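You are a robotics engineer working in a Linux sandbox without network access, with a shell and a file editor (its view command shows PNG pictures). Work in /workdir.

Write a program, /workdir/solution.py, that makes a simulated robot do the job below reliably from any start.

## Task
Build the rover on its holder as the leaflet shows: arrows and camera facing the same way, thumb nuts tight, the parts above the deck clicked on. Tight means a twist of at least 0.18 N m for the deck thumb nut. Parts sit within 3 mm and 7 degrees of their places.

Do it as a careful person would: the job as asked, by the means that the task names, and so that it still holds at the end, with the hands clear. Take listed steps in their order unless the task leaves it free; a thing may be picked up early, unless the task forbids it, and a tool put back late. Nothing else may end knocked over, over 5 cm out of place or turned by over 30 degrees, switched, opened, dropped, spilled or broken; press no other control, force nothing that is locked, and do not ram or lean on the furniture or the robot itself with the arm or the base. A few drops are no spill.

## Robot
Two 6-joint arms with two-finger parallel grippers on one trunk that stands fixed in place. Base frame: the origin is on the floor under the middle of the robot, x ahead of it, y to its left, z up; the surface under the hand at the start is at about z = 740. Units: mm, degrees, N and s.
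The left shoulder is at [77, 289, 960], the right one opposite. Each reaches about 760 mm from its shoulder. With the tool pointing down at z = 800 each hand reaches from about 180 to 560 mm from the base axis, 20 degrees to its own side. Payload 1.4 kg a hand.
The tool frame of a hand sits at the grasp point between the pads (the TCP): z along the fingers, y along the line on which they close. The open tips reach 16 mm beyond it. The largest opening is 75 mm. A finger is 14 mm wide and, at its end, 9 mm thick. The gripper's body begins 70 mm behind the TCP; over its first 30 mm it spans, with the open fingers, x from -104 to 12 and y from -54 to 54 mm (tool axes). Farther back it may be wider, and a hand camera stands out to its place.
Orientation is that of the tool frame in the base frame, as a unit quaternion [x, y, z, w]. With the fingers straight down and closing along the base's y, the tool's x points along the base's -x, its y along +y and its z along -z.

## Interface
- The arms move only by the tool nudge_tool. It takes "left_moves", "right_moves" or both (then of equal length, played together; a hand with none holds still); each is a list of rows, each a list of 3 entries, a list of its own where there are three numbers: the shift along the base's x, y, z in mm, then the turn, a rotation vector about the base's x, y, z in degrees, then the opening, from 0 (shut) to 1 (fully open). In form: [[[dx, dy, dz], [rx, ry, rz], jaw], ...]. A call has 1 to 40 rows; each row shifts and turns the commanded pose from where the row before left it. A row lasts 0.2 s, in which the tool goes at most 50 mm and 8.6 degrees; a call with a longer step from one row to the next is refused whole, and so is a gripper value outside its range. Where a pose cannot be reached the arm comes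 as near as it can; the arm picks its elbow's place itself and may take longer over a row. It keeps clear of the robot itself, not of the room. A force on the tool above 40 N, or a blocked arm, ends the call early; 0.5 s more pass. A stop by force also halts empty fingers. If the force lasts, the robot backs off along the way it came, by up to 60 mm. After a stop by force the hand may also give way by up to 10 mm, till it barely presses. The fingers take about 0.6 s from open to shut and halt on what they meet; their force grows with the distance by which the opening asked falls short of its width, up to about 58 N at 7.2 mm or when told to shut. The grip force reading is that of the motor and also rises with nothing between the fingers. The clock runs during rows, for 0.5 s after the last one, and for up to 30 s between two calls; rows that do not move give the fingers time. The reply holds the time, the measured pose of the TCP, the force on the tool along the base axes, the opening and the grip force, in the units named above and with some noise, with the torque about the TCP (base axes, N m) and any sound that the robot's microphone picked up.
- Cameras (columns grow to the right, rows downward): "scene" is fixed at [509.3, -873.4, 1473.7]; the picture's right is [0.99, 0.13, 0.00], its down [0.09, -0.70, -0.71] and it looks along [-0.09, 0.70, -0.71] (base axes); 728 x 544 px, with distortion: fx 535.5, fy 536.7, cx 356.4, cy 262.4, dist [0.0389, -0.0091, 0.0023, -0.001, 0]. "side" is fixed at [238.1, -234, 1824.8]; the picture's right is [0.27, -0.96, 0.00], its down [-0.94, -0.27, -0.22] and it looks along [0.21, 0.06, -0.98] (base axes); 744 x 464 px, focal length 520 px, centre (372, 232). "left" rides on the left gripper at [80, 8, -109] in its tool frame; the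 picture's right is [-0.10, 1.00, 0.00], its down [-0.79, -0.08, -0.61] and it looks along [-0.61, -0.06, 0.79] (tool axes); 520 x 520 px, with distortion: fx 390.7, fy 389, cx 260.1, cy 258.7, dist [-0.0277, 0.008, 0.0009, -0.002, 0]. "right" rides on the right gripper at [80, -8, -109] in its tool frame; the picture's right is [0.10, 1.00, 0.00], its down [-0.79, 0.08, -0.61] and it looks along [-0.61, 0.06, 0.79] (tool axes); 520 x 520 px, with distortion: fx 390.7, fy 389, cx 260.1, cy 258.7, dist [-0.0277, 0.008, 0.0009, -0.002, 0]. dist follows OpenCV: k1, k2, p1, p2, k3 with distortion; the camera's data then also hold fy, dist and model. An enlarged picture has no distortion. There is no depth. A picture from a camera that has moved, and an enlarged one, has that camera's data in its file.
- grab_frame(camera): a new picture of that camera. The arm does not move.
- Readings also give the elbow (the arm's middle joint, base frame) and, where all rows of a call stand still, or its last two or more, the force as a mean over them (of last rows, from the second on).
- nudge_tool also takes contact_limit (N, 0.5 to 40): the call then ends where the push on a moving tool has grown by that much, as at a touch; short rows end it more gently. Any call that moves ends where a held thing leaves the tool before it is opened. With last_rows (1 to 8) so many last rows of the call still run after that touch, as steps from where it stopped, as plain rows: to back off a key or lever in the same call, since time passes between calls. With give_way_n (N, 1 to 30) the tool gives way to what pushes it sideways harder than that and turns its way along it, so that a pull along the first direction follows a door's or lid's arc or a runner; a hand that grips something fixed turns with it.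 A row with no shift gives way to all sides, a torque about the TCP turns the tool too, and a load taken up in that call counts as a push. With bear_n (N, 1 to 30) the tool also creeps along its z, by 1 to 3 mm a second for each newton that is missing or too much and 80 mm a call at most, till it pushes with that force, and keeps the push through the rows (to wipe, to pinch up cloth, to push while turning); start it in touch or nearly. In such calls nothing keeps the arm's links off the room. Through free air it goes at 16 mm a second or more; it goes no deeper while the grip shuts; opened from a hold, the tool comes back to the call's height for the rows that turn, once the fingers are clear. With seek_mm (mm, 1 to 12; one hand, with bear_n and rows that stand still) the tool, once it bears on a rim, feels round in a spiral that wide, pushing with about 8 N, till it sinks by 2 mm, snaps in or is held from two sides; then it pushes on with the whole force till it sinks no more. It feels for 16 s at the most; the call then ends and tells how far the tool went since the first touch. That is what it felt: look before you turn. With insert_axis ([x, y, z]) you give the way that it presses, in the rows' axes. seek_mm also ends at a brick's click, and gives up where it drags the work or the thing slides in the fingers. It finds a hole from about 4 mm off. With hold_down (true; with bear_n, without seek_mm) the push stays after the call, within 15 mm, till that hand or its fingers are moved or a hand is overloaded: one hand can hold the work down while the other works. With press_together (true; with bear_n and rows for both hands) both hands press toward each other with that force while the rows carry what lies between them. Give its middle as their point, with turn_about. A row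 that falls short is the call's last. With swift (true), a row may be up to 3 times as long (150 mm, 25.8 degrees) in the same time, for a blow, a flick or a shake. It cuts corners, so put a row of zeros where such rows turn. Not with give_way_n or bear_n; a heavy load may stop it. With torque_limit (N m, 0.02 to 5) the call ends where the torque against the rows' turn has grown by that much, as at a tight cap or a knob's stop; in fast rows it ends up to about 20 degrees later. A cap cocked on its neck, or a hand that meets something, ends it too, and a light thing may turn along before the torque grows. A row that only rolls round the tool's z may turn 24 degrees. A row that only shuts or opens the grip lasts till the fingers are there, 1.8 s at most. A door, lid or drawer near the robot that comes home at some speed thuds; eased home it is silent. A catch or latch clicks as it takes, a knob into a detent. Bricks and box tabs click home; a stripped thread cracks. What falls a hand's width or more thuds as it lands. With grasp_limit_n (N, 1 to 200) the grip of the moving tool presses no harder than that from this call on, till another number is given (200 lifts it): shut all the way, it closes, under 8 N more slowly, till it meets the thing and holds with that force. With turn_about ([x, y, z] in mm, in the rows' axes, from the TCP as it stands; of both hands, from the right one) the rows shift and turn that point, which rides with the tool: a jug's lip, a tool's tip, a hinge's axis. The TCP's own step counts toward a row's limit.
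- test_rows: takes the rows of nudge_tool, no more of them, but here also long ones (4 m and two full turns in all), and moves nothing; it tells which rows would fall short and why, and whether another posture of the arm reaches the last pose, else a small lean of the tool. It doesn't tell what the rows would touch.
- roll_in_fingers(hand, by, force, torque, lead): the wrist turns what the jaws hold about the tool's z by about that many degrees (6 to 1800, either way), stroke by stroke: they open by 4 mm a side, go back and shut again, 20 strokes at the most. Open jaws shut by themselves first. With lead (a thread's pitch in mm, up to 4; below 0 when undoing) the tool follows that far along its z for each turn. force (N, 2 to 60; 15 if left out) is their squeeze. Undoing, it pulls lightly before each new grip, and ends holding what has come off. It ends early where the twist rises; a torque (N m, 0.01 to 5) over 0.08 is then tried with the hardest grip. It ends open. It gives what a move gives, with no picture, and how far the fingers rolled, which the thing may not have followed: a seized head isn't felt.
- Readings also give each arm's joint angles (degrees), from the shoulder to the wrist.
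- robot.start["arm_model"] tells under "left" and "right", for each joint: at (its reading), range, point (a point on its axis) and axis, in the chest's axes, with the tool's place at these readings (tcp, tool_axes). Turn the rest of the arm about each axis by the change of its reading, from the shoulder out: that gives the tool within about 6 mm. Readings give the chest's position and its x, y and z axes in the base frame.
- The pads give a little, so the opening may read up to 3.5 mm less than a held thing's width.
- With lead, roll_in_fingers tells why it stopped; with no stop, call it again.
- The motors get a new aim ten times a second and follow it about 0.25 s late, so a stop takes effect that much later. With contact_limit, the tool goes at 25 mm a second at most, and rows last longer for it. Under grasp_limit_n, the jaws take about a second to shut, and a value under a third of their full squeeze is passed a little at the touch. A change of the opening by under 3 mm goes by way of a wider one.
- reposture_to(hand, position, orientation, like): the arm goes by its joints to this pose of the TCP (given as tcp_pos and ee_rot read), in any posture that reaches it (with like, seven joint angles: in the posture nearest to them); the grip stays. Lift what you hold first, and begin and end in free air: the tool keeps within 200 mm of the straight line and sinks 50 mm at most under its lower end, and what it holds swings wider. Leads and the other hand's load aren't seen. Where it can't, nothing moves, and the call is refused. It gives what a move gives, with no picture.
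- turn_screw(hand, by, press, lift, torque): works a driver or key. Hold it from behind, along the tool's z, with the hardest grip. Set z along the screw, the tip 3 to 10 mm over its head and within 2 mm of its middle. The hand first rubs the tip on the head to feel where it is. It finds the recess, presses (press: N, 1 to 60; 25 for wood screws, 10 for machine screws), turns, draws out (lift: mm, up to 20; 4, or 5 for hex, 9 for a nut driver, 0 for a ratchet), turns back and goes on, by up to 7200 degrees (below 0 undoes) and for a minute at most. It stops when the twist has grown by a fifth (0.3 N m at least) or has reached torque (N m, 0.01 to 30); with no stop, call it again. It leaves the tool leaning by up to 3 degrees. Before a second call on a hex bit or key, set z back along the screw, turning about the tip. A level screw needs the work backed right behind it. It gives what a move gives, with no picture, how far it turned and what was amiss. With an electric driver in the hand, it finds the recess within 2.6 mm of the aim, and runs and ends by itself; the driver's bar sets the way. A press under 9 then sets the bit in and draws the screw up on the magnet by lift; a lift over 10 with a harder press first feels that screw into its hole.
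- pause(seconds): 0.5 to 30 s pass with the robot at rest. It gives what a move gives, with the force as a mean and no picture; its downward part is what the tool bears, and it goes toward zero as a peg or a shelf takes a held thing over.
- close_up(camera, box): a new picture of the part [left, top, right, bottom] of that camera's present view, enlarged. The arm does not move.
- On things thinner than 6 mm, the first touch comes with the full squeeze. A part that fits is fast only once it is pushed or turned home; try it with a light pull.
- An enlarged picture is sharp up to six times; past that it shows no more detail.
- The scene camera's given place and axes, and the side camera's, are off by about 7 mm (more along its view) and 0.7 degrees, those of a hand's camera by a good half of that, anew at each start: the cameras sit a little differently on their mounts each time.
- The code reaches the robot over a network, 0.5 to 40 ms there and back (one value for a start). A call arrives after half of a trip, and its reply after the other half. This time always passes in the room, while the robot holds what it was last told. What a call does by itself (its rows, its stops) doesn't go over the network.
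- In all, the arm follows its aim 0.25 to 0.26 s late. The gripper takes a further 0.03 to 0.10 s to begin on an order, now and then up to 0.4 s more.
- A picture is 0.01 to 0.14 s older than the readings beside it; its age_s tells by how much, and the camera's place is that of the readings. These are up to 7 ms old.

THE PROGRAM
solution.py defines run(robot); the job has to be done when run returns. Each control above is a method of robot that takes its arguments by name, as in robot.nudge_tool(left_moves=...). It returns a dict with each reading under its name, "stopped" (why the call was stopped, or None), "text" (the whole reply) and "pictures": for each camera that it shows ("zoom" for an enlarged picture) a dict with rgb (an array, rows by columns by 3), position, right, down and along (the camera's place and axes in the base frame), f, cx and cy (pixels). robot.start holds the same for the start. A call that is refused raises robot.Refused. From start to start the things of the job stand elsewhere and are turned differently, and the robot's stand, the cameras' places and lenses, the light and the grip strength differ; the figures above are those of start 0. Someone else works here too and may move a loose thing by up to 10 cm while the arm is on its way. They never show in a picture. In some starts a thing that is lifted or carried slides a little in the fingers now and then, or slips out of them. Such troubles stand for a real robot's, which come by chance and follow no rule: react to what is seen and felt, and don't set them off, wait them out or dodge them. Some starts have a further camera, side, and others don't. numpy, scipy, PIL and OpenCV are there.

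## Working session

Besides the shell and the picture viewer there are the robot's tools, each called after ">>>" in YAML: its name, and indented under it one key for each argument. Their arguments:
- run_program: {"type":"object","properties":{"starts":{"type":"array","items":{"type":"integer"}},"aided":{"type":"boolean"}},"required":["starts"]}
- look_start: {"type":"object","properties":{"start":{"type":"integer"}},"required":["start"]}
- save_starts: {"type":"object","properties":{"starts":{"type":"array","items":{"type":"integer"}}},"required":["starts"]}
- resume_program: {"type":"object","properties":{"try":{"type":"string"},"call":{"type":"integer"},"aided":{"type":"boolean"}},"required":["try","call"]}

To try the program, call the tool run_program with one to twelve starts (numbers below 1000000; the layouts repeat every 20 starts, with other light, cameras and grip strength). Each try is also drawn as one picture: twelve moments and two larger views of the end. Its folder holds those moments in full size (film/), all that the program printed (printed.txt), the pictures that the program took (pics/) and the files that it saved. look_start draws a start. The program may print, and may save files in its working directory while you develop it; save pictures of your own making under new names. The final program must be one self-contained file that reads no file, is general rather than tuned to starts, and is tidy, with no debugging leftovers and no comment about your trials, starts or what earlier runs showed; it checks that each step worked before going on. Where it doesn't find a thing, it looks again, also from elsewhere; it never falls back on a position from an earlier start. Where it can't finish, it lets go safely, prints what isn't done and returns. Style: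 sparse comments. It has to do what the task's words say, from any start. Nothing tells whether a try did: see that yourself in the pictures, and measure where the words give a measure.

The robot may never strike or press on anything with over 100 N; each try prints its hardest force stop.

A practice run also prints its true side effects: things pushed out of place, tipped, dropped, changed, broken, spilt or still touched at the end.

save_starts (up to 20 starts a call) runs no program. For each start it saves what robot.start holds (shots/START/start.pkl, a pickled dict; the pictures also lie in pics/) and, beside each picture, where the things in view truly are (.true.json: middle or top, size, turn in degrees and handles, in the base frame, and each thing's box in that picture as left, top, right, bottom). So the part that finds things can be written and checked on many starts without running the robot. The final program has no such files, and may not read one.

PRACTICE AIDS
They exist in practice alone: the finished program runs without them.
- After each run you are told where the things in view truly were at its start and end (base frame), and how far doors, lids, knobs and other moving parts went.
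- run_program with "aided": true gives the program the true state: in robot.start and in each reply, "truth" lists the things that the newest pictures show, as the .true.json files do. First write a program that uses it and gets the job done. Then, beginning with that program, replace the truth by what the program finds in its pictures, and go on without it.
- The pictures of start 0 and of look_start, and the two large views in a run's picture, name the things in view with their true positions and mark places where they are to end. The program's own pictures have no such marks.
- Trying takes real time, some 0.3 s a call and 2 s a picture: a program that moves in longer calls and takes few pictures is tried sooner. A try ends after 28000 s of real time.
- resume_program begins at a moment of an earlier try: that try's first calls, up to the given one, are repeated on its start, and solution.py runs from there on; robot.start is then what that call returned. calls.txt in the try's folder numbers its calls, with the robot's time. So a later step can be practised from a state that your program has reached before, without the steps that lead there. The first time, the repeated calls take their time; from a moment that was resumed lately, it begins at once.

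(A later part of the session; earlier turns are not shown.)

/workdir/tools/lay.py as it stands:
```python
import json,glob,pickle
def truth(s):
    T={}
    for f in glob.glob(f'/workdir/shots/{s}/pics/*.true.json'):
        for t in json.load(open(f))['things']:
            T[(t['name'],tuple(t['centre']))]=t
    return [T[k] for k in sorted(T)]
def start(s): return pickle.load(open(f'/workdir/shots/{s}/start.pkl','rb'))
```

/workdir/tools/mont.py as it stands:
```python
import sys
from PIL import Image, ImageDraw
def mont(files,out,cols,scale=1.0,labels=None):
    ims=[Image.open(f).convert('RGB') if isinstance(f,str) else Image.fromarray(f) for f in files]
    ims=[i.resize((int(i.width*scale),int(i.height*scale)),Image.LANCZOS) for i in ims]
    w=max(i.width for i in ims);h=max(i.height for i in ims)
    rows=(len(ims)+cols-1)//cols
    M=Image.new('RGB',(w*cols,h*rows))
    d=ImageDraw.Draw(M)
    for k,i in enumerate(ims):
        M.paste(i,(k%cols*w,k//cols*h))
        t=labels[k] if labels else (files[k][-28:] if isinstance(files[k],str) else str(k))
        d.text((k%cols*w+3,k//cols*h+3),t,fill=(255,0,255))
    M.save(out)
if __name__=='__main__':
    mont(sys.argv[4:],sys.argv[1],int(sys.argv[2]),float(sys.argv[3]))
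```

>>> run_program:
  starts: [0]

```text
start 0: the program ran to its end; ended at 94 s after 82 calls; force stops 0; side effects: none; picture: runs/003_start0/film.png
truly, at the start (base frame, mm): wheel drive middle [602.0, -36.0, 762.0], turned 57.0 degrees; wheel drive middle [769.0, 126.0, 762.0], turned 153.0 degrees; wheel drive middle [491.0, 265.0, 762.0], turned -90.0 degrees; battery pack middle [438.0, 43.0, 752.0], turned 3.0 degrees; deck spacer middle [351.0, 230.0, 760.0], turned -176.0 degrees; deck spacer middle [403.0, 236.0, 760.0], turned -6.0 degrees; deck spacer middle [315.0, -41.0, 760.0], turned -93.0 degrees; rover deck middle [420.0, -382.0, 754.0], turned -90.0 degrees; deck thumb nut middle [424.0, 120.0, 747.0], turned -153.0 degrees; deck thumb nut middle [628.0, 153.0, 747.0], turned -157.0 degrees; deck thumb nut middle [356.0, 163.0, 747.0], turned 174.0 degrees; driver board middle [381.0, -216.0, 749.0], turned -120.0 degrees; camera mast middle [581.0, -304.0, 787.0], turned 101.0 degrees; mast camera middle [601.0, -439.0, 763.0], turned 86.0 degrees; stop button middle [536.0, -547.0, 755.0], turned -112.0 degrees; rover chassis middle [450.0, -130.0, 793.0], turned -90.0 degrees
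truly, at the end (base frame, mm): wheel drive middle [602.0, -36.0, 762.0], turned 57.0 degrees; wheel drive middle [769.0, 126.0, 762.0], turned 153.0 degrees; wheel drive middle [491.0, 265.0, 762.0], turned -90.0 degrees; battery pack middle [438.0, 43.0, 752.0], turned 3.0 degrees; deck spacer middle [351.0, 230.0, 760.0], turned -176.0 degrees; deck spacer middle [403.0, 236.0, 760.0], turned -6.0 degrees; deck spacer middle [315.0, -41.0, 760.0], turned -93.0 degrees; rover deck middle [420.0, -382.0, 754.0], turned -90.0 degrees; deck thumb nut middle [424.0, 120.0, 747.0], turned -153.0 degrees; deck thumb nut middle [628.0, 153.0, 747.0], turned -157.0 degrees; deck thumb nut middle [356.0, 163.0, 747.0], turned 174.0 degrees; driver board middle [381.0, -216.0, 749.0], turned -120.0 degrees; camera mast middle [581.0, -304.0, 787.0], turned 101.0 degrees; mast camera middle [601.0, -439.0, 763.0], turned 86.0 degrees; stop button middle [536.0, -547.0, 755.0], turned -112.0 degrees; rover chassis middle [450.0, -130.0, 793.0], turned -90.0 degrees
 417.  -288.9  921.3] [-29.5 105.4  -6.2] [ 17.4   9.5 -25.9] [1.4, -0.3, 1.2] None 53.4 1.1
right [ 325.1 -170.2  953. ] [-30.3 106.  -13. ] [  9.9 -10.4 -24.9] [-0.2, -0.7, -0.5] None 55.5 1.84
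right [ 370.5 -333.9  926. ] [-33.2 105.3 -14.8] [ 16.9  -3.7 -26.6] [1.8, -0.9, 0.2] None 57.3 0.93
right [ 382.8 -322.4  897.3] [-29.6 105.1  -8.3] [ 19.5   5.8 -26.4] [-3.3, 0.1, -0.1] None 59.4 1.27
right [ 345.9 -143.9  919.2] [-26.3 110.5  -9. ] [ 16.    3.9 -26.8] [-2.4, -1.2, -0.7] None 61.3 1.53
right [ 389.3 -140.9  930. ] [-28.1 106.6  -9.3] [ 10.8   7.3 -28.5] [-3.0, -2.5, -1.4] None 62.3 0.62
right [ 480.8 -259.6  950.6] [-28.9 108.9  -6.4] [ 14.4   5.9 -26.3] [-3.4, -1.1, -1.5] None 64.0 0.97
right [ 384.6 -193.7  946.9] [-35.5  95.9 -17.3] [ 16.   14.8 -20.3] [2.4, -0.2, 0.7] None 65.3 0.83
right [ 476.9 -137.7  891.2] [-34.2  94.2   2.2] [ 10.7   4.6 -32.8] [-3.0, 0.3, -0.6] None 66.7 1.27
right [ 336.8 -136.6  961.2] [-55.2  94.7   5.8] [ 15.4  -5.7 -25.9] [1.8, 0.1, 2.2] None 69.0 1.3
right [ 454.3 -148.4  911.3] [-51.5  97.1   7.1] [ 19.1   4.3 -30.1] [-3.6, -0.9, -1.7] None 71.3 1.26
right [ 317.3 -194.3  939.1] [-46.5  97.6   4.6] [  6.4 -20.4 -23.9] [2.9, 0.9, 0.9] None 74.1 2.52
right [ 446.4 -246.9  964.3] [-53.3  92.4   5.6] [  4.2 -20.6 -28.2] [-3.6, -1.2, -2.2] None 75.8 0.97
right [ 372.  -266.7  967.3] [-58.   90.6   2.2] [ 15.7  -9.3 -28.6] [0.1, 1.1, 1.2] None 77.1 0.96
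right [ 469.9 -315.8  900. ] [-50.9  97.    5.2] [ 16.9  -9.3 -30.3] [-2.3, 0.4, -0.8] None 78.7 1.15
right [ 455.7 -235.5  913.1] [-52.4  90.6   5.1] [ 13.1  -5.9 -30.4] [-3.9, -1.6, -0.2] None 80.0 0.91
right [ 482.6 -281.3  934.2] [-54.9  95.1  -1. ] [  7.   -9.3 -29. ] [3.5, 0.6, 0.6] None 81.7 1.07
right [ 383.2 -151.6  893.4] [-52.1  89.3  -0.4] [ 16.3   8.8 -29.9] [2.6, 0.8, 0.2] None 84.1 1.36
right [ 311.8 -282.4  896.3] [-43.8  98.5   8. ] [ 22.2   1.6 -26.8] [1.8, 0.0, 0.3] None 85.6 1.41
right [ 479.9 -339.6  959.2] [-52.4  98.    7.2] [ 19.9 -15.2 -23.2] [-2.5, 0.2, -1.4] None 87.5 1.04
right [ 398.  -135.6  952.1] [-56.5  84.9   5.3] [ 20.8   1.7 -27.3] [-2.4, -1.7, -2.4] None 89.7 1.48
right [ 468.6 -247.4  917.5] [-57.6  92.   -2.7] [ 15.1  -4.9 -27. ] [2.5, 0.2, -0.2] None 92.0 1.8
right [ 468.4 -175.   943.4] [-48.1  90.7   6.6] [ 10.6   4.7 -33.3] [-4.8, -1.2, -1.8] None 94.0 0.99
right hand would fall short: row 1 (row 1: joint 4 at its end (1 is at the shoulder); short by 360.0 mm and 0.0 degrees; no clear posture reaches the last pose from here)
```

>>> save_starts:
  starts: [20,30,50,23]

```text
shots/20: start.pkl, pics/000_scene.true.json, pics/000_right.true.json, pics/000_left.true.json, pics/000_side.true.json
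shots/30: start.pkl, pics/000_scene.true.json, pics/000_right.true.json, pics/000_left.true.json, pics/000_side.true.json
shots/50: start.pkl, pics/000_scene.true.json, pics/000_right.true.json, pics/000_left.true.json, pics/000_side.true.json
shots/23: start.pkl, pics/000_scene.true.json, pics/000_right.true.json, pics/000_left.true.json, pics/000_side.true.json
```

```bash
cd /workdir; ls runs/003_start0; head -60 runs/003_start0/printed.txt; python3 - <<'E'
import sys; sys.path.insert(0,'tools')
from lay import *
for s in (0,20,10,30,50,3,23):
    T=truth(s); d=start(s)
    print(s, list(d['pictures']), d['left_tcp_pos'],d['pictures']['scene']['position'],d['pictures']['scene']['f'],d['pictures']['left']['f'],d['pictures']['left']['rgb'].shape)
    print('    ',' | '.join(f"{t['name'].split()[-1][:5]} {t['centre'][0]:.0f},{t['centre'][1]:.0f}" for t in T))
E
```

```text
calls.txt
film
film.png
log.pkl
pics
printed.txt
solution.py
/workdir/runs/003_start0 2 True
mm 0.2211766242980957
right [ 400. -200.  930.] [-10.    0.4   2.4] [-0.1  0.8 -0.9] [-2.5, 0.1, -1.8] None 1.8 1.0
right [ 400. -200.  930.] [-8.1 -0.1  3. ] [ 0.   0.6 -0.3] [-3.9, -0.9, -1.0] None 2.5 0.48
right [ 400. -200.  930.] [-7.8 -0.2  3.1] [ 0.   0.5 -0.3] [-3.0, 0.1, -1.0] None 4.9 1.14
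right [ 402. -200.  930.] [-7.1  0.4  3.2] [ 0.1  0.3 -0.2] [-3.0, -0.3, -1.9] None 5.6 0.47
right [ 404. -200.  930.] [-6.6  1.1  2.7] [ 0.1  0.2 -0.2] [-2.9, -0.4, 0.0] None 6.3 0.82
right [ 406. -200.  930.] [-4.1  1.6  3.2] [ 0.2 -0.3 -0.2] [-3.1, -0.6, 0.1] None 7.1 0.41
right [ 408. -200.  930.] [-4.   1.6  2.9] [ 0.3 -0.3 -0.2] [-3.4, -1.4, -1.5] None 7.8 0.47
right [ 410. -200.  930.] [-3.2  2.3  3. ] [ 0.3 -0.6 -0.2] [-3.7, 0.3, -1.9] None 8.6 0.48
right [ 412. -200.  930.] [-2.3  2.7  3.1] [ 0.3 -0.7 -0.2] [-3.5, -0.8, -1.5] None 9.3 0.44
right [ 414. -200.  930.] [-2.6  2.1  2.8] [ 0.3 -0.6 -0.2] [-3.6, 0.4, -0.7] None 10.0 0.46
right [ 416. -200.  930.] [-2.5  2.6  2.5] [ 0.3 -0.7 -0.2] [-4.8, -0.9, -1.1] None 10.8 0.46
right [ 414. -200.  930.] [-0.6  2.6  2.6] [ 0.3 -0.6 -0.2] [-1.8, 0.2, -0.6] None 11.5 0.87
right [ 412. -200.  930.] [1.5 2.6 2.7] [ 0.3 -0.7 -0.2] [0.0, 0.3, -0.4] None 12.2 0.47
right [ 410. -200.  930.] [2.7 2.5 2. ] [ 0.3 -0.6 -0.2] [2.0, 0.1, 0.1] None 12.9 0.49
right [ 408. -200.  930.] [2.4 2.  0.2] [ 0.2  0.  -0.2] [2.6, 0.8, 1.0] None 13.7 0.42
right [ 406. -200.  930.] [-0.7  1.  -4.3] [-0.1  1.  -0.1] [3.3, 0.9, 0.5] None 14.4 0.54
right [ 404. -200.  930.] [-0.4  0.6 -5.2] [-0.2  1.4 -0.1] [3.0, 2.0, 0.3] None 15.2 0.54
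right [ 402. -200.  930.] [-0.2  0.6 -6.1] [-0.2  1.6 -0.1] [3.3, 0.8, 0.9] None 15.9 0.43
right [ 400. -200.  930.] [-0.9  0.2 -5.6] [-0.2  1.6  0. ] [3.4, 0.8, -0.3] None 16.6 0.7
right [ 400. -198.  930.] [-0.8 -1.3 -5.6] [-0.2  1.5  0. ] [3.5, 0.7, 0.4] None 17.4 0.4
right [ 400. -196.  930.] [-0.8 -3.  -5.6] [-0.2  1.5  0.1] [3.6, 0.2, 0.3] None 18.1 0.48
right [ 400. -194.  930.] [-1.3 -3.1 -5.6] [-0.2  1.5  0.1] [2.3, 0.3, 0.8] None 18.8 0.42
right [ 400. -192.  930.] [-1.8 -3.8 -5.3] [-0.2  1.5  0.1] [1.6, -0.6, 0.4] None 19.6 0.42
right [ 400. -190.  930.] [-2.3 -4.1 -5.6] [-0.2  1.5  0.1] [1.8, 1.2, 0.3] None 20.3 0.46
right [ 400. -188.  930.] [-2.7 -4.1 -5.5] [-0.2  1.6  0.1] [-0.4, -1.2, -1.6] None 21.0 0.41
right [ 400. -186.  930.] [-3.3 -4.3 -5.4] [-0.2  1.5  0.1] [0.7, -1.0, -1.1] None 21.8 0.81
right [ 400. -184.  930.] [-4.  -3.7 -5.3] [-0.2  1.6  0.1] [-1.7, -0.7, -1.6] None 22.5 0.48
right [ 400. -186.  930.] [-3.9 -1.8 -5.3] [-0.2  1.5  0. ] [-2.0, -1.1, -1.5] None 23.2 0.39
right [ 400. -188.  930.] [-3.6 -0.8 -5.2] [-0.2  1.5 -0.1] [-0.7, -0.2, -0.8] None 24.0 0.43
right [ 400. -190.  930.] [-3.4  0.5 -5.2] [-0.2  1.5 -0.2] [0.4, 0.2, -0.6] None 24.7 0.45
right [ 400. -192.  930.] [-3.2  2.3 -5.2] [-0.2  1.4 -0.2] [0.5, 0.5, -0.1] None 25.4 0.45
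right [ 400. -194.  930.] [-2.9  3.3 -5.1] [-0.2  1.4 -0.2] [0.7, 0.1, -0.4] None 26.2 0.45
right [ 400. -196.  930.] [-2.   3.5 -5.2] [-0.2  1.4 -0.3] [1.6, 1.4, 0.8] None 26.9 0.76
right [ 400. -198.  930.] [-1.7  3.6 -4.9] [-0.2  1.4 -0.3] [3.1, 1.2, 0.5] None 27.6 0.39
right [ 400. -200.  930.] [-1.   3.7 -5. ] [-0.2  1.4 -0.3] [2.3, 1.3, 0.2] None 28.4 0.42
right [ 400. -200.  932.] [-1.2  3.4 -6.9] [-0.2  1.4 -0.2] [1.9, 0.3, 0.0] None 29.1 0.42
right [ 400. -200.  934.] [-1.5  3.3 -8.8] [-0.2  1.5 -0.2] [2.8, 0.8, -0.2] None 29.8 0.43
right [ 400. -200.  936.] [ -1.9   2.9 -10.5] [-0.2  1.6 -0.2] [0.8, 1.1, -1.1] None 30.6 0.45
right [ 400. -200.  938.] [ -2.6   2.7 -12.2] [-0.2  1.7 -0.2] [-0.1, 0.5, -1.1] None 31.3 0.45
right [ 400. -200.  940.] [ -3.6   2.3 -13.8] [-0.3  2.1 -0.2] [-0.2, 0.8, -1.5] None 32.0 0.79
right [ 400. -200.  942.] [ -2.8   2.6 -13.4] [-0.2  1.9 -0.2] [-0.2, 0.9, -2.3] None 32.8 0.44
right [ 400. -200.  944.] [ -3.4   2.2 -13.5] [-0.3  1.9 -0.2] [0.3, 0.1, -1.2] None 33.5 0.42
right [ 400. -200.  946.] [ -2.6   2.2 -12.7] [-0.3  1.7 -0.2] [-0.1, 0.9, -1.4] None 34.2 0.47
right [ 400. -200.  944.] [ -2.7   2.1 -10.5] [-0.3  1.8 -0.2] [0.2, 0.5, -1.2] None 35.0 0.38
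right [ 400. -200.  942.] [-2.4  2.2 -8.5] [-0.3  1.7 -0.2] [-0.4, -0.2, -0.1] None 35.7 0.36
right [ 400. -200.  940.] [-2.1  2.3 -6.6] [-0.3  1.6 -0.2] [2.8, 2.0, 0.1] None 36.5 0.41
right [ 400. -200.  938.] [-1.3  2.5 -4.5] [-0.2  1.5 -0.2] [2.8, 1.1, 0.8] None 37.2 0.88
right [ 400. -200.  936.] [-0.4  2.7 -3.5] [-0.2  1.3 -0.2] [3.6, 1.5, 1.1] None 37.9 0.51
right [ 400. -200.  934.] [-0.7  2.5 -3.5] [-0.2  1.3 -0.2] [3.3, 1.3, 0.8] None 38.7 0.42
right [ 400. -200.  932.] [-1.6  2.4 -3.5] [-0.2  1.3 -0.2] [3.6, 1.0, 0.2] None 39.4 0.51
right [ 400. -200.  930.] [-0.6  2.6 -2.6] [-0.1  1.3 -0.2] [3.8, 0.6, 0.4] None 40.1 0.4
right [ 424.7 -305.3  893.3] [-4.8  7.7  6.3] [ 1.5 -0.7 -2.3] [-2.1, 0.5, 0.5] None 41.9 0.86
right [ 419.2 -194.9  933.5] [-5.2 -2.6 -6.1] [-1.2  1.6  2.9] [3.7, 0.7, 0.5] None 44.8 2.35
right [ 464.3 -361.9  948.4] [-28.6 112.1  -6.5] [ 12.6  -3.8 -30.1] [-4.6, 0.4, -1.6] None 45.9 1.04
right [ 363.9 -268.6  892.3] [-35.7 102.9 -11.2] [ 13.5   2.1 -26.9] [2.4, 1.3, -0.2] None 47.5 1.19
right [ 420.8 -277.9  969.8] [-26.6 102.9 -11.8] [ 11.    8.2 -26.9] [-3.0, 0.2, -0.6] None 48.8 1.35
right [ 433.9 -276.7  900.8] [-37.3 105.6 -13.9] [ 16.7   2.8 -24.5] [2.9, -0.1, -0.6] None 50.3 0.91
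right [ 397.5 -156.5  964.7] [-27.2 109.   -6.8] [ 18.1  -5.9 -24.9] [-2.2, -0.7, 0.1] None 51.9 0.85
0 ['scene', 'right', 'left', 'side'] [318.6, 101.1, 978.4] [ 509.3 -873.4 1473.7] 535.5 390.7 (520, 520, 3)
     pack 438,43 | mast 581,-304 | space 315,-41 | space 351,230 | space 403,236 | nut 356,163 | nut 424,120 | nut 628,153 | board 381,-216 | camer 601,-439 | chass 450,-130 | deck 420,-382 | butto 536,-547 | drive 491,265 | drive 602,-36 | drive 769,126
20 ['scene', 'right', 'left', 'side'] [276.8, 439.1, 995.1] [ 291.   524.5 1703.2] 692.7 390.7 (520, 520, 3)
     pack 438,43 | mast 581,-304 | space 315,-41 | space 351,229 | space 403,236 | nut 356,163 | nut 424,120 | nut 628,153 | board 381,-216 | camer 601,-439 | chass 450,-130 | deck 420,-382 | butto 536,-548 | drive 491,265 | drive 602,-36 | drive 769,126
10 ['scene', 'right', 'left', 'side'] [255.6, 471.5, 974.7] [ 106.9  447.6 1755.3] 650.9 390.7 (520, 520, 3)
     pack 338,35 | mast 753,-494 | space 327,-196 | space 404,239 | space 443,77 | nut 462,284 | nut 570,294 | nut 778,145 | board 619,-215 | camer 490,-620 | chass 450,-130 | deck 477,-408 | butto 660,-398 | drive 516,73 | drive 529,222 | drive 593,375
30 ['scene', 'right', 'left', 'side'] [255.3, 471.4, 975.9] [ 871.6  720.1 1424.5] 556.0 390.7 (520, 520, 3)
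     pack 338,35 | mast 753,-494 | space 327,-196 | space 404,239 | space 443,77 | nut 462,284 | nut 570,294 | nut 778,145 | board 619,-215 | camer 490,-620 | chass 450,-130 | deck 477,-408 | butto 660,-398 | drive 516,73 | drive 529,222 | drive 593,375
50 ['scene', 'right', 'left', 'side'] [257.2, 473.0, 974.1] [  30.2  423.5 1736.5] 534.7 390.7 (520, 520, 3)
     pack 338,35 | mast 753,-494 | space 327,-196 | space 404,239 | space 443,77 | nut 462,284 | nut 570,294 | nut 778,145 | board 619,-215 | camer 490,-620 | chass 450,-130 | deck 477,-408 | butto 660,-398 | drive 516,73 | drive 529,222 | drive 593,375
3 ['scene', 'right', 'left', 'side'] [292.5, 418.1, 998.5] [ 722.5  483.9 1692.3] 630.3 390.7 (520, 520, 3)
     pack 311,-84 | mast 541,-556 | space 275,-10 | space 356,36 | space 690,64 | nut 277,151 | nut 346,127 | nut 522,266 | board 567,-363 | camer 486,-717 | deck 386,-483 | box 394,690 | butto 735,-569 | drive 478,14 | drive 545,186 | drive 589,-274
23 ['scene', 'right', 'left', 'side'] [290.5, 417.2, 974.2] [   6.2  323.6 1781. ] 577.0 390.7 (520, 520, 3)
     pack 311,-84 | mast 541,-556 | space 275,-10 | space 356,36 | space 690,64 | nut 277,151 | nut 346,127 | nut 522,266 | board 567,-363 | camer 486,-717 | deck 386,-483 | box 394,690 | butto 735,-569 | drive 478,14 | drive 545,186 | drive 589,-274
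```

```bash
cd /workdir; python3 - <<'E'
import pickle
L=pickle.load(open('runs/003_start0/log.pkl','rb'))
for i,l in enumerate(L):
    t=l['r']['text'].split('\n')
    ex=[x for x in t if not x.startswith(('left_','right_','chest','time','right joints allow'))]
    if ex or i in (50,51,52,53): print(i,l['p'].round(1),l['r']['right_joint angles'],ex)
E
```

```text
50 [ 400. -200.  930.] [14.9, 29.6, 0.0, 79.4, 72.2, 89.8, 15.1] []
51 [ 424.7 -305.3  893.3] [9.1, 36.7, 0.0, 77.7, 72.8, 103.8, -20.8] []
52 [ 419.2 -194.9  933.5] [5.3, 33.5, 0.0, 76.8, 75.1, 75.8, 42.0] []
53 [ 464.3 -361.9  948.4] [1.2, 41.1, 0.0, 60.0, 86.2, 82.2, 26.5] ['right hand out of reach, approached as far as the arm can: row 3 (row 3: joint 4 at its end (1 is at the shoulder); short by 11.0 mm and 3.0 degrees)']
66 [ 476.9 -137.7  891.2] [22.6, 60.8, 0.0, 39.1, 82.4, 62.0, 17.2] ['right hand out of reach, approached as far as the arm can: row 4 (row 4: joint 4 at its end (1 is at the shoulder); short by 5.0 mm and 1.0 degrees)']
```

```bash
cd /workdir; python3 - <<'E'
import sys; sys.path.insert(0,'tools')
from lay import *
import numpy as np
from scipy.spatial.transform import Rotation as Rot
rows=[]
for s in range(0,20,2):
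  d=start(s)
  for h in('left','right'):
    m=d['arm_model'][h]; P=np.array(m['point']);A=np.array(m['axis']);q=np.array(m['at']);tcp=np.array(m['tcp']);Rt=np.array(m['tool_axes']).T
    # undo joints -> zero pose
    Ps=P.copy();As=A.copy();
    for j in range(7):
        if j==2: continue
        R=Rot.from_rotvec(-As[j]/np.linalg.norm(As[j])*q[j],degrees=True).as_matrix()
        for k in range(j+1,7):
            Ps[k]=Ps[j]+R@(Ps[k]-Ps[j]); As[k]=R@As[k]
        tcp=Ps[j]+R@(tcp-Ps[j]); Rt=R@Rt
    if s<4:
        np.set_printoptions(suppress=True,precision=3)
        print(h,'\n',np.c_[Ps,As],tcp,'\n',Rt)
    rows.append(np.r_[Ps[[1,3,4,5,6]][:,[0,2]].ravel(),tcp[[0,2]]])
print(np.mean(rows,0),np.std(rows,0))
E
```

```text
left 
 [[ 60.    300.    -40.9     0.      0.     -1.   ]
 [ 79.969 299.937  -0.      0.      1.      0.   ]
 [ 79.969 299.937  -0.      0.      0.      0.   ]
 [ 79.977 300.01  264.007   0.      1.     -0.   ]
 [ 20.018 300.003 509.098   0.      1.      0.   ]
 [-19.464 300.076 583.103  -1.      0.     -0.   ]
 [ 20.076 264.773 583.078   0.      1.      0.   ]] [ 64.078 133.801 583.081] 
 [[ 1. -0. -0.]
 [-0. -0. -1.]
 [ 0.  1. -0.]]
right 
 [[  60.    -300.     -40.9      0.       0.       1.   ]
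 [  79.994 -299.931    0.      -0.       1.       0.   ]
 [  79.994 -299.931    0.       0.       0.       0.   ]
 [  79.967 -299.998  264.039   -0.       1.       0.   ]
 [  19.989 -299.959  509.09    -0.       1.      -0.   ]
 [ -19.532 -300.045  583.14     1.       0.      -0.   ]
 [  19.996 -264.786  583.142   -0.       1.      -0.   ]] [  63.988 -133.744  583.091] 
 [[ 1. -0. -0.]
 [-0. -0.  1.]
 [-0. -1. -0.]]
left 
 [[ 60.    300.    -40.9     0.      0.     -1.   ]
 [ 80.019 299.98    0.     -0.      1.      0.   ]
 [ 80.019 299.98    0.      0.      0.      0.   ]
 [ 80.08  299.962 263.961  -0.      1.      0.   ]
 [ 20.052 299.928 508.888  -0.      1.     -0.   ]
 [-19.469 300.02  582.887  -1.     -0.      0.   ]
 [ 20.009 264.717 582.873  -0.      1.     -0.   ]] [ 64.058 133.761 582.905] 
 [[ 1.  0.  0.]
 [ 0. -0. -1.]
 [-0.  1.  0.]]
right 
 [[  60.    -300.     -40.9      0.       0.       1.   ]
 [  80.002 -299.961    0.      -0.       1.       0.   ]
 [  80.002 -299.961    0.       0.       0.       0.   ]
 [  79.953 -299.972  264.045   -0.       1.      -0.   ]
 [  19.967 -300.019  509.086   -0.       1.       0.   ]
 [ -19.552 -300.016  583.09     1.       0.       0.   ]
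 [  19.932 -264.72   583.084   -0.       1.      -0.   ]] [  63.977 -133.659  583.086] 
 [[ 1.  0. -0.]
 [ 0. -0.  1.]
 [ 0. -1. -0.]]
[ 79.995  -0.     79.995 264.007  20.001 509.01  -19.517 583.012  19.993
 583.01   63.991 583.002] [0.02  0.    0.034 0.032 0.039 0.067 0.054 0.072 0.059 0.066 0.068 0.063]
```

```bash
cd /workdir; mkdir -p src; cat > tools/kin0.py <<'E'
import numpy as np
from scipy.spatial.transform import Rotation as Rot
def rx(a): return Rot.from_euler('x',a,degrees=True).as_matrix()
def ry(a): return Rot.from_euler('y',a,degrees=True).as_matrix()
def rz(a): return Rot.from_euler('z',a,degrees=True).as_matrix()
SG={'left':-1,'right':1}
def fk(h,q):
    s=SG[h]; B=np.array([60,-300*s,960.])
    R1=rz(s*q[0]); Rw=R1@ry(q[1]+q[2]+q[3]); R=Rw@rx(s*(q[4]-90))@rz(s*q[5])
    p=B+R1@([20,0,0]+ry(q[1])@[0,0,264]+ry(q[1]+q[2])@[-60,0,245])+Rw@[0,0,74]+R@[44,0,166.25]
    return p,R
def ik(h,p,R):
    s=SG[h]; B=np.array([60,-300*s,960.])
    W=p-R@[44,0,166.25]-B
    a=np.degrees(np.arctan2(W[1],W[0])); M=rz(-a)@R
    b=np.degrees(np.arctan2(M[0,2],M[2,2]))%360; M=ry(-b)@M
    c=np.degrees(np.arctan2(-M[1,2],M[2,2])); M=rx(-c)@M
    d=np.degrees(np.arctan2(M[1,0],M[0,0]))
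    r=np.hypot(W[0],W[1])-20-74*np.sin(np.radians(b)); z=W[2]-74*np.cos(np.radians(b))
    L1,L2=264,np.hypot(60,245); D=np.hypot(r,z)
    e=np.arccos((D*D-L1*L1-L2*L2)/(2*L1*L2))
    q2=np.degrees(np.arctan2(r,z)-np.arctan2(L2*np.sin(e),L1+L2*np.cos(e)))
    q3=np.degrees(e+np.arctan2(60,245))
    return np.array([s*a,q2,q3,b-q2-q3,90+s*c,s*d])
E
python3 - <<'E'
import sys,pickle; sys.path.insert(0,'tools')
from kin0 import *
np.set_printoptions(suppress=True,precision=2,linewidth=170)
L=pickle.load(open('runs/003_start0/log.pkl','rb'))
for i,l in enumerate(L[:53]):
    r=l['r']; q=np.delete(r['right_joint angles'],2)
    p,R=fk('right',q); qm=ik('right',np.array(r['right_tcp_pos']),Rot.from_quat(r['right_ee_rot']).as_matrix())
    qc=ik('right',l['p'],l['R'])
    print(i,(p-r['right_tcp_pos']).round(1),qc,q-qc)
E
```

```text
0 [-0.3  0.3  0.1] [14.6  28.39 80.37 71.24 90.   14.6 ] [ 0.3  -1.49  1.83  0.56 -0.2   1.2 ]
1 [0.1 0.2 0.2] [14.6  28.39 80.37 71.24 90.   14.6 ] [ 0.2  -1.39  1.43  0.46 -0.2   0.4 ]
2 [-0.2  0.3  0.1] [14.6  28.39 80.37 71.24 90.   14.6 ] [ 0.2  -1.39  1.43  0.46 -0.2   0.4 ]
3 [ 0.2 -0.1  0.3] [14.52 28.85 79.69 71.47 90.   14.52] [ 0.18 -1.45  1.41  0.23 -0.2   0.48]
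4 [ 0.1 -0.3  0.1] [14.45 29.31 78.99 71.7  90.   14.45] [ 0.25 -1.41  1.51 -0.   -0.2   0.45]
5 [-0.1 -0.4  0.2] [14.38 29.77 78.29 71.94 90.   14.38] [ 0.22 -1.27  1.11 -0.14 -0.2   0.42]
6 [-0.2  0.2 -0. ] [14.31 30.24 77.58 72.19 90.   14.31] [ 0.29 -1.34  1.32 -0.39 -0.2   0.49]
7 [0.3 0.3 0.4] [14.24 30.71 76.86 72.43 90.   14.24] [ 0.36 -1.41  1.24 -0.63 -0.2   0.56]
8 [-0.3  0.5 -0.3] [14.17 31.18 76.13 72.69 90.   14.17] [ 0.43 -1.18  1.07 -0.59 -0.2   0.53]
9 [-0.   0.2 -0.1] [14.1  31.65 75.4  72.95 90.   14.1 ] [ 0.3  -1.25  1.2  -0.65 -0.2   0.5 ]
10 [0.3 0.3 0.3] [14.04 32.13 74.65 73.22 90.   14.04] [ 0.36 -1.23  1.15 -0.72 -0.2   0.56]
11 [-0.   0.2  0.3] [14.1  31.65 75.4  72.95 90.   14.1 ] [ 0.3  -0.75  0.4  -0.35 -0.2   0.5 ]
12 [0.3 0.3 0.1] [14.17 31.18 76.13 72.69 90.   14.17] [ 0.23 -0.28 -0.33 -0.19 -0.2   0.43]
13 [0.2 0.2 0.1] [14.24 30.71 76.86 72.43 90.   14.24] [ 0.16  0.19 -0.86  0.07 -0.2   0.36]
14 [-0.   0.   0.3] [14.31 30.24 77.58 72.19 90.   14.31] [ 0.09  0.56 -0.98  0.31 -0.2   0.29]
15 [-0.3  0.3  0.4] [14.38 29.77 78.29 71.94 90.   14.38] [ 0.12  1.03 -0.49  0.56 -0.2   0.22]
16 [ 0.   0.3 -0.2] [14.45 29.31 78.99 71.7  90.   14.45] [ 0.05  1.49 -0.79  0.7  -0.2   0.15]
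17 [ 0.1 -0.1  0.1] [14.52 28.85 79.69 71.47 90.   14.52] [-0.02  1.75 -0.99  0.83 -0.2   0.08]
18 [-0.2  0.1 -0.3] [14.6  28.39 80.37 71.24 90.   14.6 ] [ 0.    1.61 -0.77  0.86 -0.2   0.  ]
19 [-0.   0.3  0.2] [14.88 28.51 80.19 71.3  90.   14.88] [-0.18  1.39 -0.59  0.7  -0.2  -0.28]
20 [-0.   0.1  0.2] [15.15 28.63 80.01 71.36 90.   15.15] [-0.45  1.27 -0.41  0.64 -0.2  -0.45]
21 [-0.1  0.2  0.2] [15.43 28.76 79.82 71.42 90.   15.43] [-0.43  1.14 -0.22  0.58 -0.2  -0.53]
22 [ 0.1  0.2 -0.1] [15.71 28.89 79.63 71.49 90.   15.71] [-0.51  1.01 -0.03  0.51 -0.2  -0.61]
23 [ 0.2 -0.2  0.2] [15.98 29.01 79.43 71.55 90.   15.98] [-0.58  0.89  0.17  0.45 -0.2  -0.68]
24 [-0.3 -0.3  0.2] [16.26 29.15 79.24 71.62 90.   16.26] [-0.56  0.75  0.36  0.48 -0.2  -0.66]
25 [-0.3 -0.1  0.1] [16.53 29.28 79.03 71.69 90.   16.53] [-0.53  0.62  0.57  0.41 -0.2  -0.63]
26 [-0.4 -0.   0. ] [16.81 29.42 78.82 71.76 90.   16.81] [-0.41  0.48  0.78  0.34 -0.2  -0.51]
27 [-0.   0.2  0.4] [16.53 29.28 79.03 71.69 90.   16.53] [-0.13  0.62  0.47  0.41 -0.2  -0.23]
28 [0.  0.  0.3] [16.26 29.15 79.24 71.62 90.   16.26] [-0.06  0.75  0.26  0.48 -0.2   0.04]
29 [0.4 0.2 0.2] [15.98 29.01 79.43 71.55 90.   15.98] [ 0.12  0.89  0.07  0.45 -0.2   0.32]
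30 [0.2 0.4 0.2] [15.71 28.89 79.63 71.49 90.   15.71] [ 0.39  1.01 -0.13  0.51 -0.2   0.49]
31 [0.3 0.1 0.1] [15.43 28.76 79.82 71.42 90.   15.43] [ 0.47  1.14 -0.32  0.58 -0.2   0.67]
32 [-0.  -0.1  0.2] [15.15 28.63 80.01 71.36 90.   15.15] [ 0.45  1.27 -0.51  0.64 -0.2   0.65]
33 [ 0.2 -0.1 -0.1] [14.88 28.51 80.19 71.3  90.   14.88] [ 0.42  1.39 -0.69  0.7  -0.2   0.72]
34 [-0.4 -0.3 -0.4] [14.6  28.39 80.37 71.24 90.   14.6 ] [ 0.4   1.51 -0.77  0.76 -0.2   0.7 ]
35 [-0.1 -0.1  0.1] [14.6  28.35 79.98 71.67 90.   14.6 ] [ 0.4   1.45 -0.38  0.33 -0.2   0.6 ]
36 [-0.2 -0.1  0.1] [14.6  28.32 79.57 72.11 90.   14.6 ] [ 0.4   1.48  0.03 -0.01 -0.2   0.6 ]
37 [0.2 0.3 0.2] [14.6  28.28 79.17 72.55 90.   14.6 ] [ 0.4   1.52  0.33 -0.35 -0.2   0.6 ]
38 [0.1 0.3 0.1] [14.6  28.25 78.76 72.99 90.   14.6 ] [ 0.4   1.55  0.74 -0.59 -0.2   0.6 ]
39 [-0.   0.4  0.4] [14.6  28.23 78.34 73.43 90.   14.6 ] [ 0.4   1.57  1.06 -0.63 -0.2   0.6 ]
40 [-0.2  0.2  0.1] [14.6  28.21 77.92 73.88 90.   14.6 ] [ 0.4   1.59  0.98 -0.68 -0.2   0.5 ]
41 [-0.1 -0.2 -0.2] [14.6  28.19 77.49 74.32 90.   14.6 ] [ 0.3   1.51  1.21 -0.72 -0.2   0.5 ]
42 [0.1 0.1 0.5] [14.6  28.17 77.06 74.77 90.   14.6 ] [ 0.3   1.43  0.94 -0.67 -0.2   0.5 ]
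43 [-0.2  0.1  0.4] [14.6  28.19 77.49 74.32 90.   14.6 ] [ 0.3   1.41  0.51 -0.12 -0.2   0.5 ]
44 [-0.1  0.1  0.3] [14.6  28.21 77.92 73.88 90.   14.6 ] [ 0.3   1.39  0.08  0.22 -0.2   0.5 ]
45 [0.  0.1 0.3] [14.6  28.23 78.34 73.43 90.   14.6 ] [ 0.3   1.37 -0.34  0.57 -0.2   0.5 ]
46 [-0.4 -0.   0.1] [14.6  28.25 78.76 72.99 90.   14.6 ] [ 0.3   1.35 -0.76  0.91 -0.2   0.5 ]
47 [-0.1  0.1  0. ] [14.6  28.28 79.17 72.55 90.   14.6 ] [ 0.3   1.32 -0.97  0.85 -0.2   0.5 ]
48 [0.1 0.3 0.3] [14.6  28.32 79.57 72.11 90.   14.6 ] [ 0.3   1.28 -0.97  0.89 -0.2   0.5 ]
49 [0.4 0.2 0.1] [14.6  28.35 79.98 71.67 90.   14.6 ] [ 0.3   1.25 -0.88  0.93 -0.2   0.5 ]
50 [-0.3  0.1 -0.2] [14.6  28.39 80.37 71.24 90.   14.6 ] [ 0.3   1.21 -0.97  0.96 -0.2   0.5 ]
51 [ 0.1 -0.3  0.8] [  8.81  37.98  77.75  71.68 105.39 -23.46] [ 0.29 -1.28 -0.05  1.12 -1.59  2.66]
52 [ 0.4 -0.   0.2] [ 4.88 31.93 77.9  73.29 74.5  44.49] [ 0.42  1.57 -1.1   1.81  1.3  -2.49]
```

```bash
cd /workdir
cat > tools/dev0.py <<'E'
import numpy as np, pickle, time
from kin0 import *
LO=np.array([-148,-88,2,-88,2,-118]);HI=np.array([173,118,175,88,178,118])
class Dev:
    def __init__(s,robot):
        s.robot=robot; S=robot.start; s.last=S; s.log=[]; s.pics=[]
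        s.cmd={h:(np.array(S[h+'_tcp_pos']),Rot.from_quat(S[h+'_ee_rot']).as_matrix()) for h in SG}
        s.jaw={h:1. for h in SG}
        s.cam={}
        for h in SG:
            c=S['pictures'][h]; p,R=s.cmd[h]
            s.cam[h]=(R.T@(c['position']-p),R.T@np.c_[c['right'],c['down'],c['along']])
    def q(s,h): return np.delete(s.last[h+'_joint angles'],2)
    def ok(s,h,p,R):
        with np.errstate(invalid='ignore'): q=ik(h,p,R)
        return np.all(q>LO+2) and np.all(q<HI-2) and q[2]>18
    def play(s,h,poses,jaw=None,**k):
        if jaw is not None: s.jaw[h]=jaw
        rows=[];p0,R0=s.cmd[h]
        for p,R in poses:
            rows.append([list(p-p0),list(Rot.from_matrix(R@R0.T).as_rotvec(degrees=True)),s.jaw[h]]);p0,R0=p,R
        for i in range(0,len(rows),40):
            r=s.robot.nudge_tool(**{h+'_moves':rows[i:i+40]},**k)
        s.cmd[h]=(p0,R0); s.note(r,h); return r
    def note(s,r,h=None):
        s.last=r
        ex=[x for x in r['text'].split('\n') if not x.startswith(('left_','right_','chest','time','right joints allow','left joints allow'))]
        if ex: print('   !',r['time'],ex)
        s.log.append(dict(h=h,cmd=dict(s.cmd),r={k:v for k,v in r.items() if k!='pictures'}))
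    def goq(s,h,q,hold=2,v=35,**k):
        q0=ik(h,*s.cmd[h]); n=1
        while True:
            P=[fk(h,q0+(q-q0)*i/n) for i in range(n+1)]
            if all(np.linalg.norm(a[0]-b[0])<v and Rot.from_matrix(a[1]@b[1].T).magnitude()<np.radians(8) for a,b in zip(P,P[1:])): break
            n+=1
        return s.play(h,P[1:]+P[-1:]*hold,**k)
    def go(s,h,p,R,**k): return s.goq(h,ik(h,np.array(p,float),R),**k)
    def viewpose(s,h,t,dist,az,el,spin=0,up=12):
        # camera looks at t from azimuth az (dir of view), el deg off vertical
        Rc=rz(az)@ry(-(el+up))@np.array([[0,1,0],[1,0,0],[0,0,-1.]])@rz(spin)
        v=rz(az)@ry(-el)@[0,0,-1.]
        c=np.array(t)-dist*v
        R=Rc@s.cam[h][1].T; return c-R@s.cam[h][0],R
    def shot(s,h,t=None,rad=None,tag='',arm=None):
        if t is None: P=s.robot.grab_frame(camera=h); c=P['pictures'][h]
        else:
            if h in SG:
                p=np.array(s.last[h+'_tcp_pos']);R=Rot.from_quat(s.last[h+'_ee_rot']).as_matrix()
                cp=p+R@s.cam[h][0];Rc=R@s.cam[h][1]
            else:
                c=s.robot.start['pictures'][h];cp=c['position'];Rc=np.c_[c['right'],c['down'],c['along']]
            c=s.robot.start['pictures'][h]; H,W=c['rgb'].shape[:2]
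            x=Rc.T@(np.array(t)-cp);u=c['f']*x[0]/x[2]+c['cx'];v=c['f']*x[1]/x[2]+c['cy'];r=c['f']*rad/x[2]
            box=[int(max(0,u-r)),int(max(0,v-r)),int(min(W,u+r)),int(min(H,v+r))]
            P=s.robot.close_up(camera=h,box=box); c=P['pictures']['zoom']
        s.pics.append(dict(c,cam=h,tag=tag,r={k:v for k,v in s.last.items() if k not in('pictures','truth')},truth=P.get('truth'),cmd=dict(s.cmd)))
        return c
    def save(s):
        pickle.dump(dict(log=s.log,pics=s.pics),open('log.pkl','wb'))
E
cat > solution.py <<'E'
import sys; sys.path.insert(0,'/workdir/tools')
from dev0 import *
def run(robot):
    d=Dev(robot)
    def views(h,name,t,dist,rad,L):
        for az,el in L:
            best=None
            for dd in (0,20,-20,40,60,80):
              for daz in (0,15,-15,30,-30,45,-45):
                p,R=d.viewpose(h,t,dist+dd,az+daz,el,up=10)
                if best is None and d.ok(h,p,R) and p[2]>870: best=(p,R)
            if best is None: print('no view',name,az,el); continue
            d.go(h,*best); d.shot(h,t,rad,name)
    d.shot('side',[450,-130,770],130,'chassis'); d.shot('side',[425,-425,745],130,'deck')
    views('right','chassis',[450,-130,770],330,150,[(20,5),(20,35),(-50,35),(90,35)])
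    views('right','deck',[425,-425,750],330,150,[(-20,5),(-20,35),(-80,40),(50,40)])
    views('right','board',[614,-277,749],260,55,[(0,15),(0,45),(60,45)])
    views('right','mast',[605,-375,787],280,75,[(0,20),(0,50)])
    views('right','camera',[726,-422,763],280,55,[(-20,35),(-10,55),(-70,50)])
    views('right','button',[532,-590,755],250,45,[(-30,20),(-30,55)])
    views('left','battery',[402,150,752],250,60,[(-20,5),(-20,45)])
    views('left','drive',[505,175,762],250,65,[(-20,5),(-20,45),(-90,50),(60,50)])
    views('left','drive2',[471,313,762],250,65,[(0,5),(-30,50),(60,50)])
    views('left','spacer',[381,301,760],230,45,[(0,5),(0,45)])
    views('left','nut',[339,24,747],230,40,[(-45,5),(-45,45)])
    d.shot('left');
    d.play('left',[d.cmd['left']]*5,jaw=0.4); d.shot('left'); d.play('left',[d.cmd['left']]*5,jaw=0); d.shot('left')
    d.save()
E
```

```text
(no output)
```

>>> run_program:
  starts: [1]

```text
start 1: the program ran to its end; ended at 67 s after 49 calls; force stops 0; side effects: none; picture: runs/005_start1/film.png
truly, at the start (base frame, mm): wheel drive middle [471.0, 313.0, 762.0], turned 142.0 degrees; wheel drive middle [505.0, 175.0, 762.0], turned -18.0 degrees; wheel drive middle [625.0, 325.0, 762.0], turned 27.0 degrees; battery pack middle [402.0, 150.0, 752.0], turned -96.0 degrees; deck spacer middle [381.0, 301.0, 760.0], turned 57.0 degrees; deck spacer middle [321.0, -143.0, 760.0], turned 103.0 degrees; deck spacer middle [456.0, 93.0, 760.0], turned -100.0 degrees; rover deck middle [425.0, -425.0, 754.0], turned -84.0 degrees; deck thumb nut middle [512.0, 20.0, 747.0], turned -69.0 degrees; deck thumb nut middle [339.0, 24.0, 747.0], turned -2.0 degrees; deck thumb nut middle [697.0, -167.0, 747.0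], turned -17.0 degrees; driver board middle [614.0, -277.0, 749.0], turned 63.0 degrees; camera mast middle [605.0, -375.0, 787.0], turned -7.0 degrees; mast camera middle [726.0, -422.0, 763.0], turned -168.0 degrees; stop button middle [532.0, -590.0, 755.0], turned 27.0 degrees; rover chassis middle [450.0, -130.0, 793.0], turned -90.0 degrees
truly, at the end (base frame, mm): wheel drive middle [471.0, 313.0, 762.0], turned 142.0 degrees; wheel drive middle [505.0, 175.0, 762.0], turned -18.0 degrees; wheel drive middle [625.0, 325.0, 762.0], turned 27.0 degrees; battery pack middle [402.0, 150.0, 752.0], turned -96.0 degrees; deck spacer middle [381.0, 301.0, 760.0], turned 57.0 degrees; deck spacer middle [321.0, -143.0, 760.0], turned 103.0 degrees; deck spacer middle [456.0, 93.0, 760.0], turned -100.0 degrees; rover deck middle [425.0, -425.0, 754.0], turned -84.0 degrees; deck thumb nut middle [512.0, 20.0, 747.0], turned -69.0 degrees; deck thumb nut middle [339.0, 24.0, 747.0], turned -2.0 degrees; deck thumb nut middle [697.0, -167.0, 747.0], turned -17.0 degrees; driver board middle [614.0, -277.0, 749.0], turned 63.0 degrees; camera mast middle [605.0, -375.0, 787.0], turned -7.0 degrees; mast camera middle [726.0, -422.0, 763.0], turned -168.0 degrees; stop button middle [532.0, -590.0, 755.0], turned 27.0 degrees; rover chassis middle [450.0, -130.0, 793.0], turned -90.0 degrees
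no view chassis 20 5
no view deck -20 5
no view board 0 15
no view mast 0 20
no view camera -20 35
no view button -30 20
no view battery -20 5
no view drive -20 5
no view drive2 0 5
no view nut -45 5
```

```bash
cd /workdir; ls runs/005_start1/pics/*.png | tr '\n' ' '; python3 - <<'E'
import sys,pickle; sys.path.insert(0,'tools')
from mont import mont
P=pickle.load(open('runs/005_start1/log.pkl','rb'))['pics']
print([(i,p['tag'],p['rgb'].shape,round(p['f'])) for i,p in enumerate(P)])
mont([p['rgb'] for p in P[:2]],'v/a.png',2,1.2)
mont([p['rgb'] for p in P[2:8]],'v/b.png',3,1.1)
mont([p['rgb'] for p in P[8:]],'v/c.png',5,0.75,[str(i) for i in range(8,40)])
E
```

```text
runs/005_start1/pics/000_left.png runs/005_start1/pics/000_right.png runs/005_start1/pics/000_scene.png runs/005_start1/pics/000_side.png runs/005_start1/pics/001_zoom.png runs/005_start1/pics/002_zoom.png runs/005_start1/pics/004_zoom.png runs/005_start1/pics/007_zoom.png runs/005_start1/pics/009_zoom.png runs/005_start1/pics/012_zoom.png runs/005_start1/pics/014_zoom.png runs/005_start1/pics/017_zoom.png runs/005_start1/pics/019_zoom.png runs/005_start1/pics/022_zoom.png runs/005_start1/pics/024_zoom.png runs/005_start1/pics/026_zoom.png runs/005_start1/pics/029_zoom.png runs/005_start1/pics/031_zoom.png runs/005_start1/pics/034_zoom.png runs/005_start1/pics/036_zoom.png runs/005_start1/pics/038_zoom.png runs/005_start1/pics/041_zoom.png runs/005_start1/pics/043_zoom.png runs/005_start1/pics/046_zoom.png runs/005_start1/pics/048_zoom.png runs/005_start1/pics/050_zoom.png runs/005_start1/pics/053_zoom.png runs/005_start1/pics/054_left.png runs/005_start1/pics/056_left.png runs/005_start1/pics/059_left.png [(0, 'chassis', (464, 744, 3), 2036), (1, 'deck', (464, 744, 3), 1793), (2, 'chassis', (520, 520,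 3), 567), (3, 'chassis', (520, 520, 3), 560), (4, 'chassis', (520, 520, 3), 558), (5, 'deck', (520, 520, 3), 552), (6, 'deck', (520, 520, 3), 556), (7, 'deck', (520, 520, 3), 557), (8, 'board', (520, 520, 3), 1426), (9, 'board', (520, 520, 3), 1404), (10, 'mast', (520, 520, 3), 934), (11, 'camera', (520, 520, 3), 1396), (12, 'camera', (520, 520, 3), 1485), (13, 'button', (520, 520, 3), 1750), (14, 'battery', (520, 520, 3), 1218), (15, 'drive', (520, 520, 3), 1062), (16, 'drive', (520, 520, 3), 1141), (17, 'drive', (520, 520, 3), 1135), (18, 'drive2', (520, 520, 3), 1129), (19, 'drive2', (520, 520, 3), 1140), (20, 'spacer', (520, 520, 3), 1416), (21, 'spacer', (520, 520, 3), 1524), (22, 'nut', (520, 520, 3), 1881), (23, '', (520, 520, 3), 391), (24, '', (520, 520, 3), 391), (25, '', (520, 520, 3), 391)]
```

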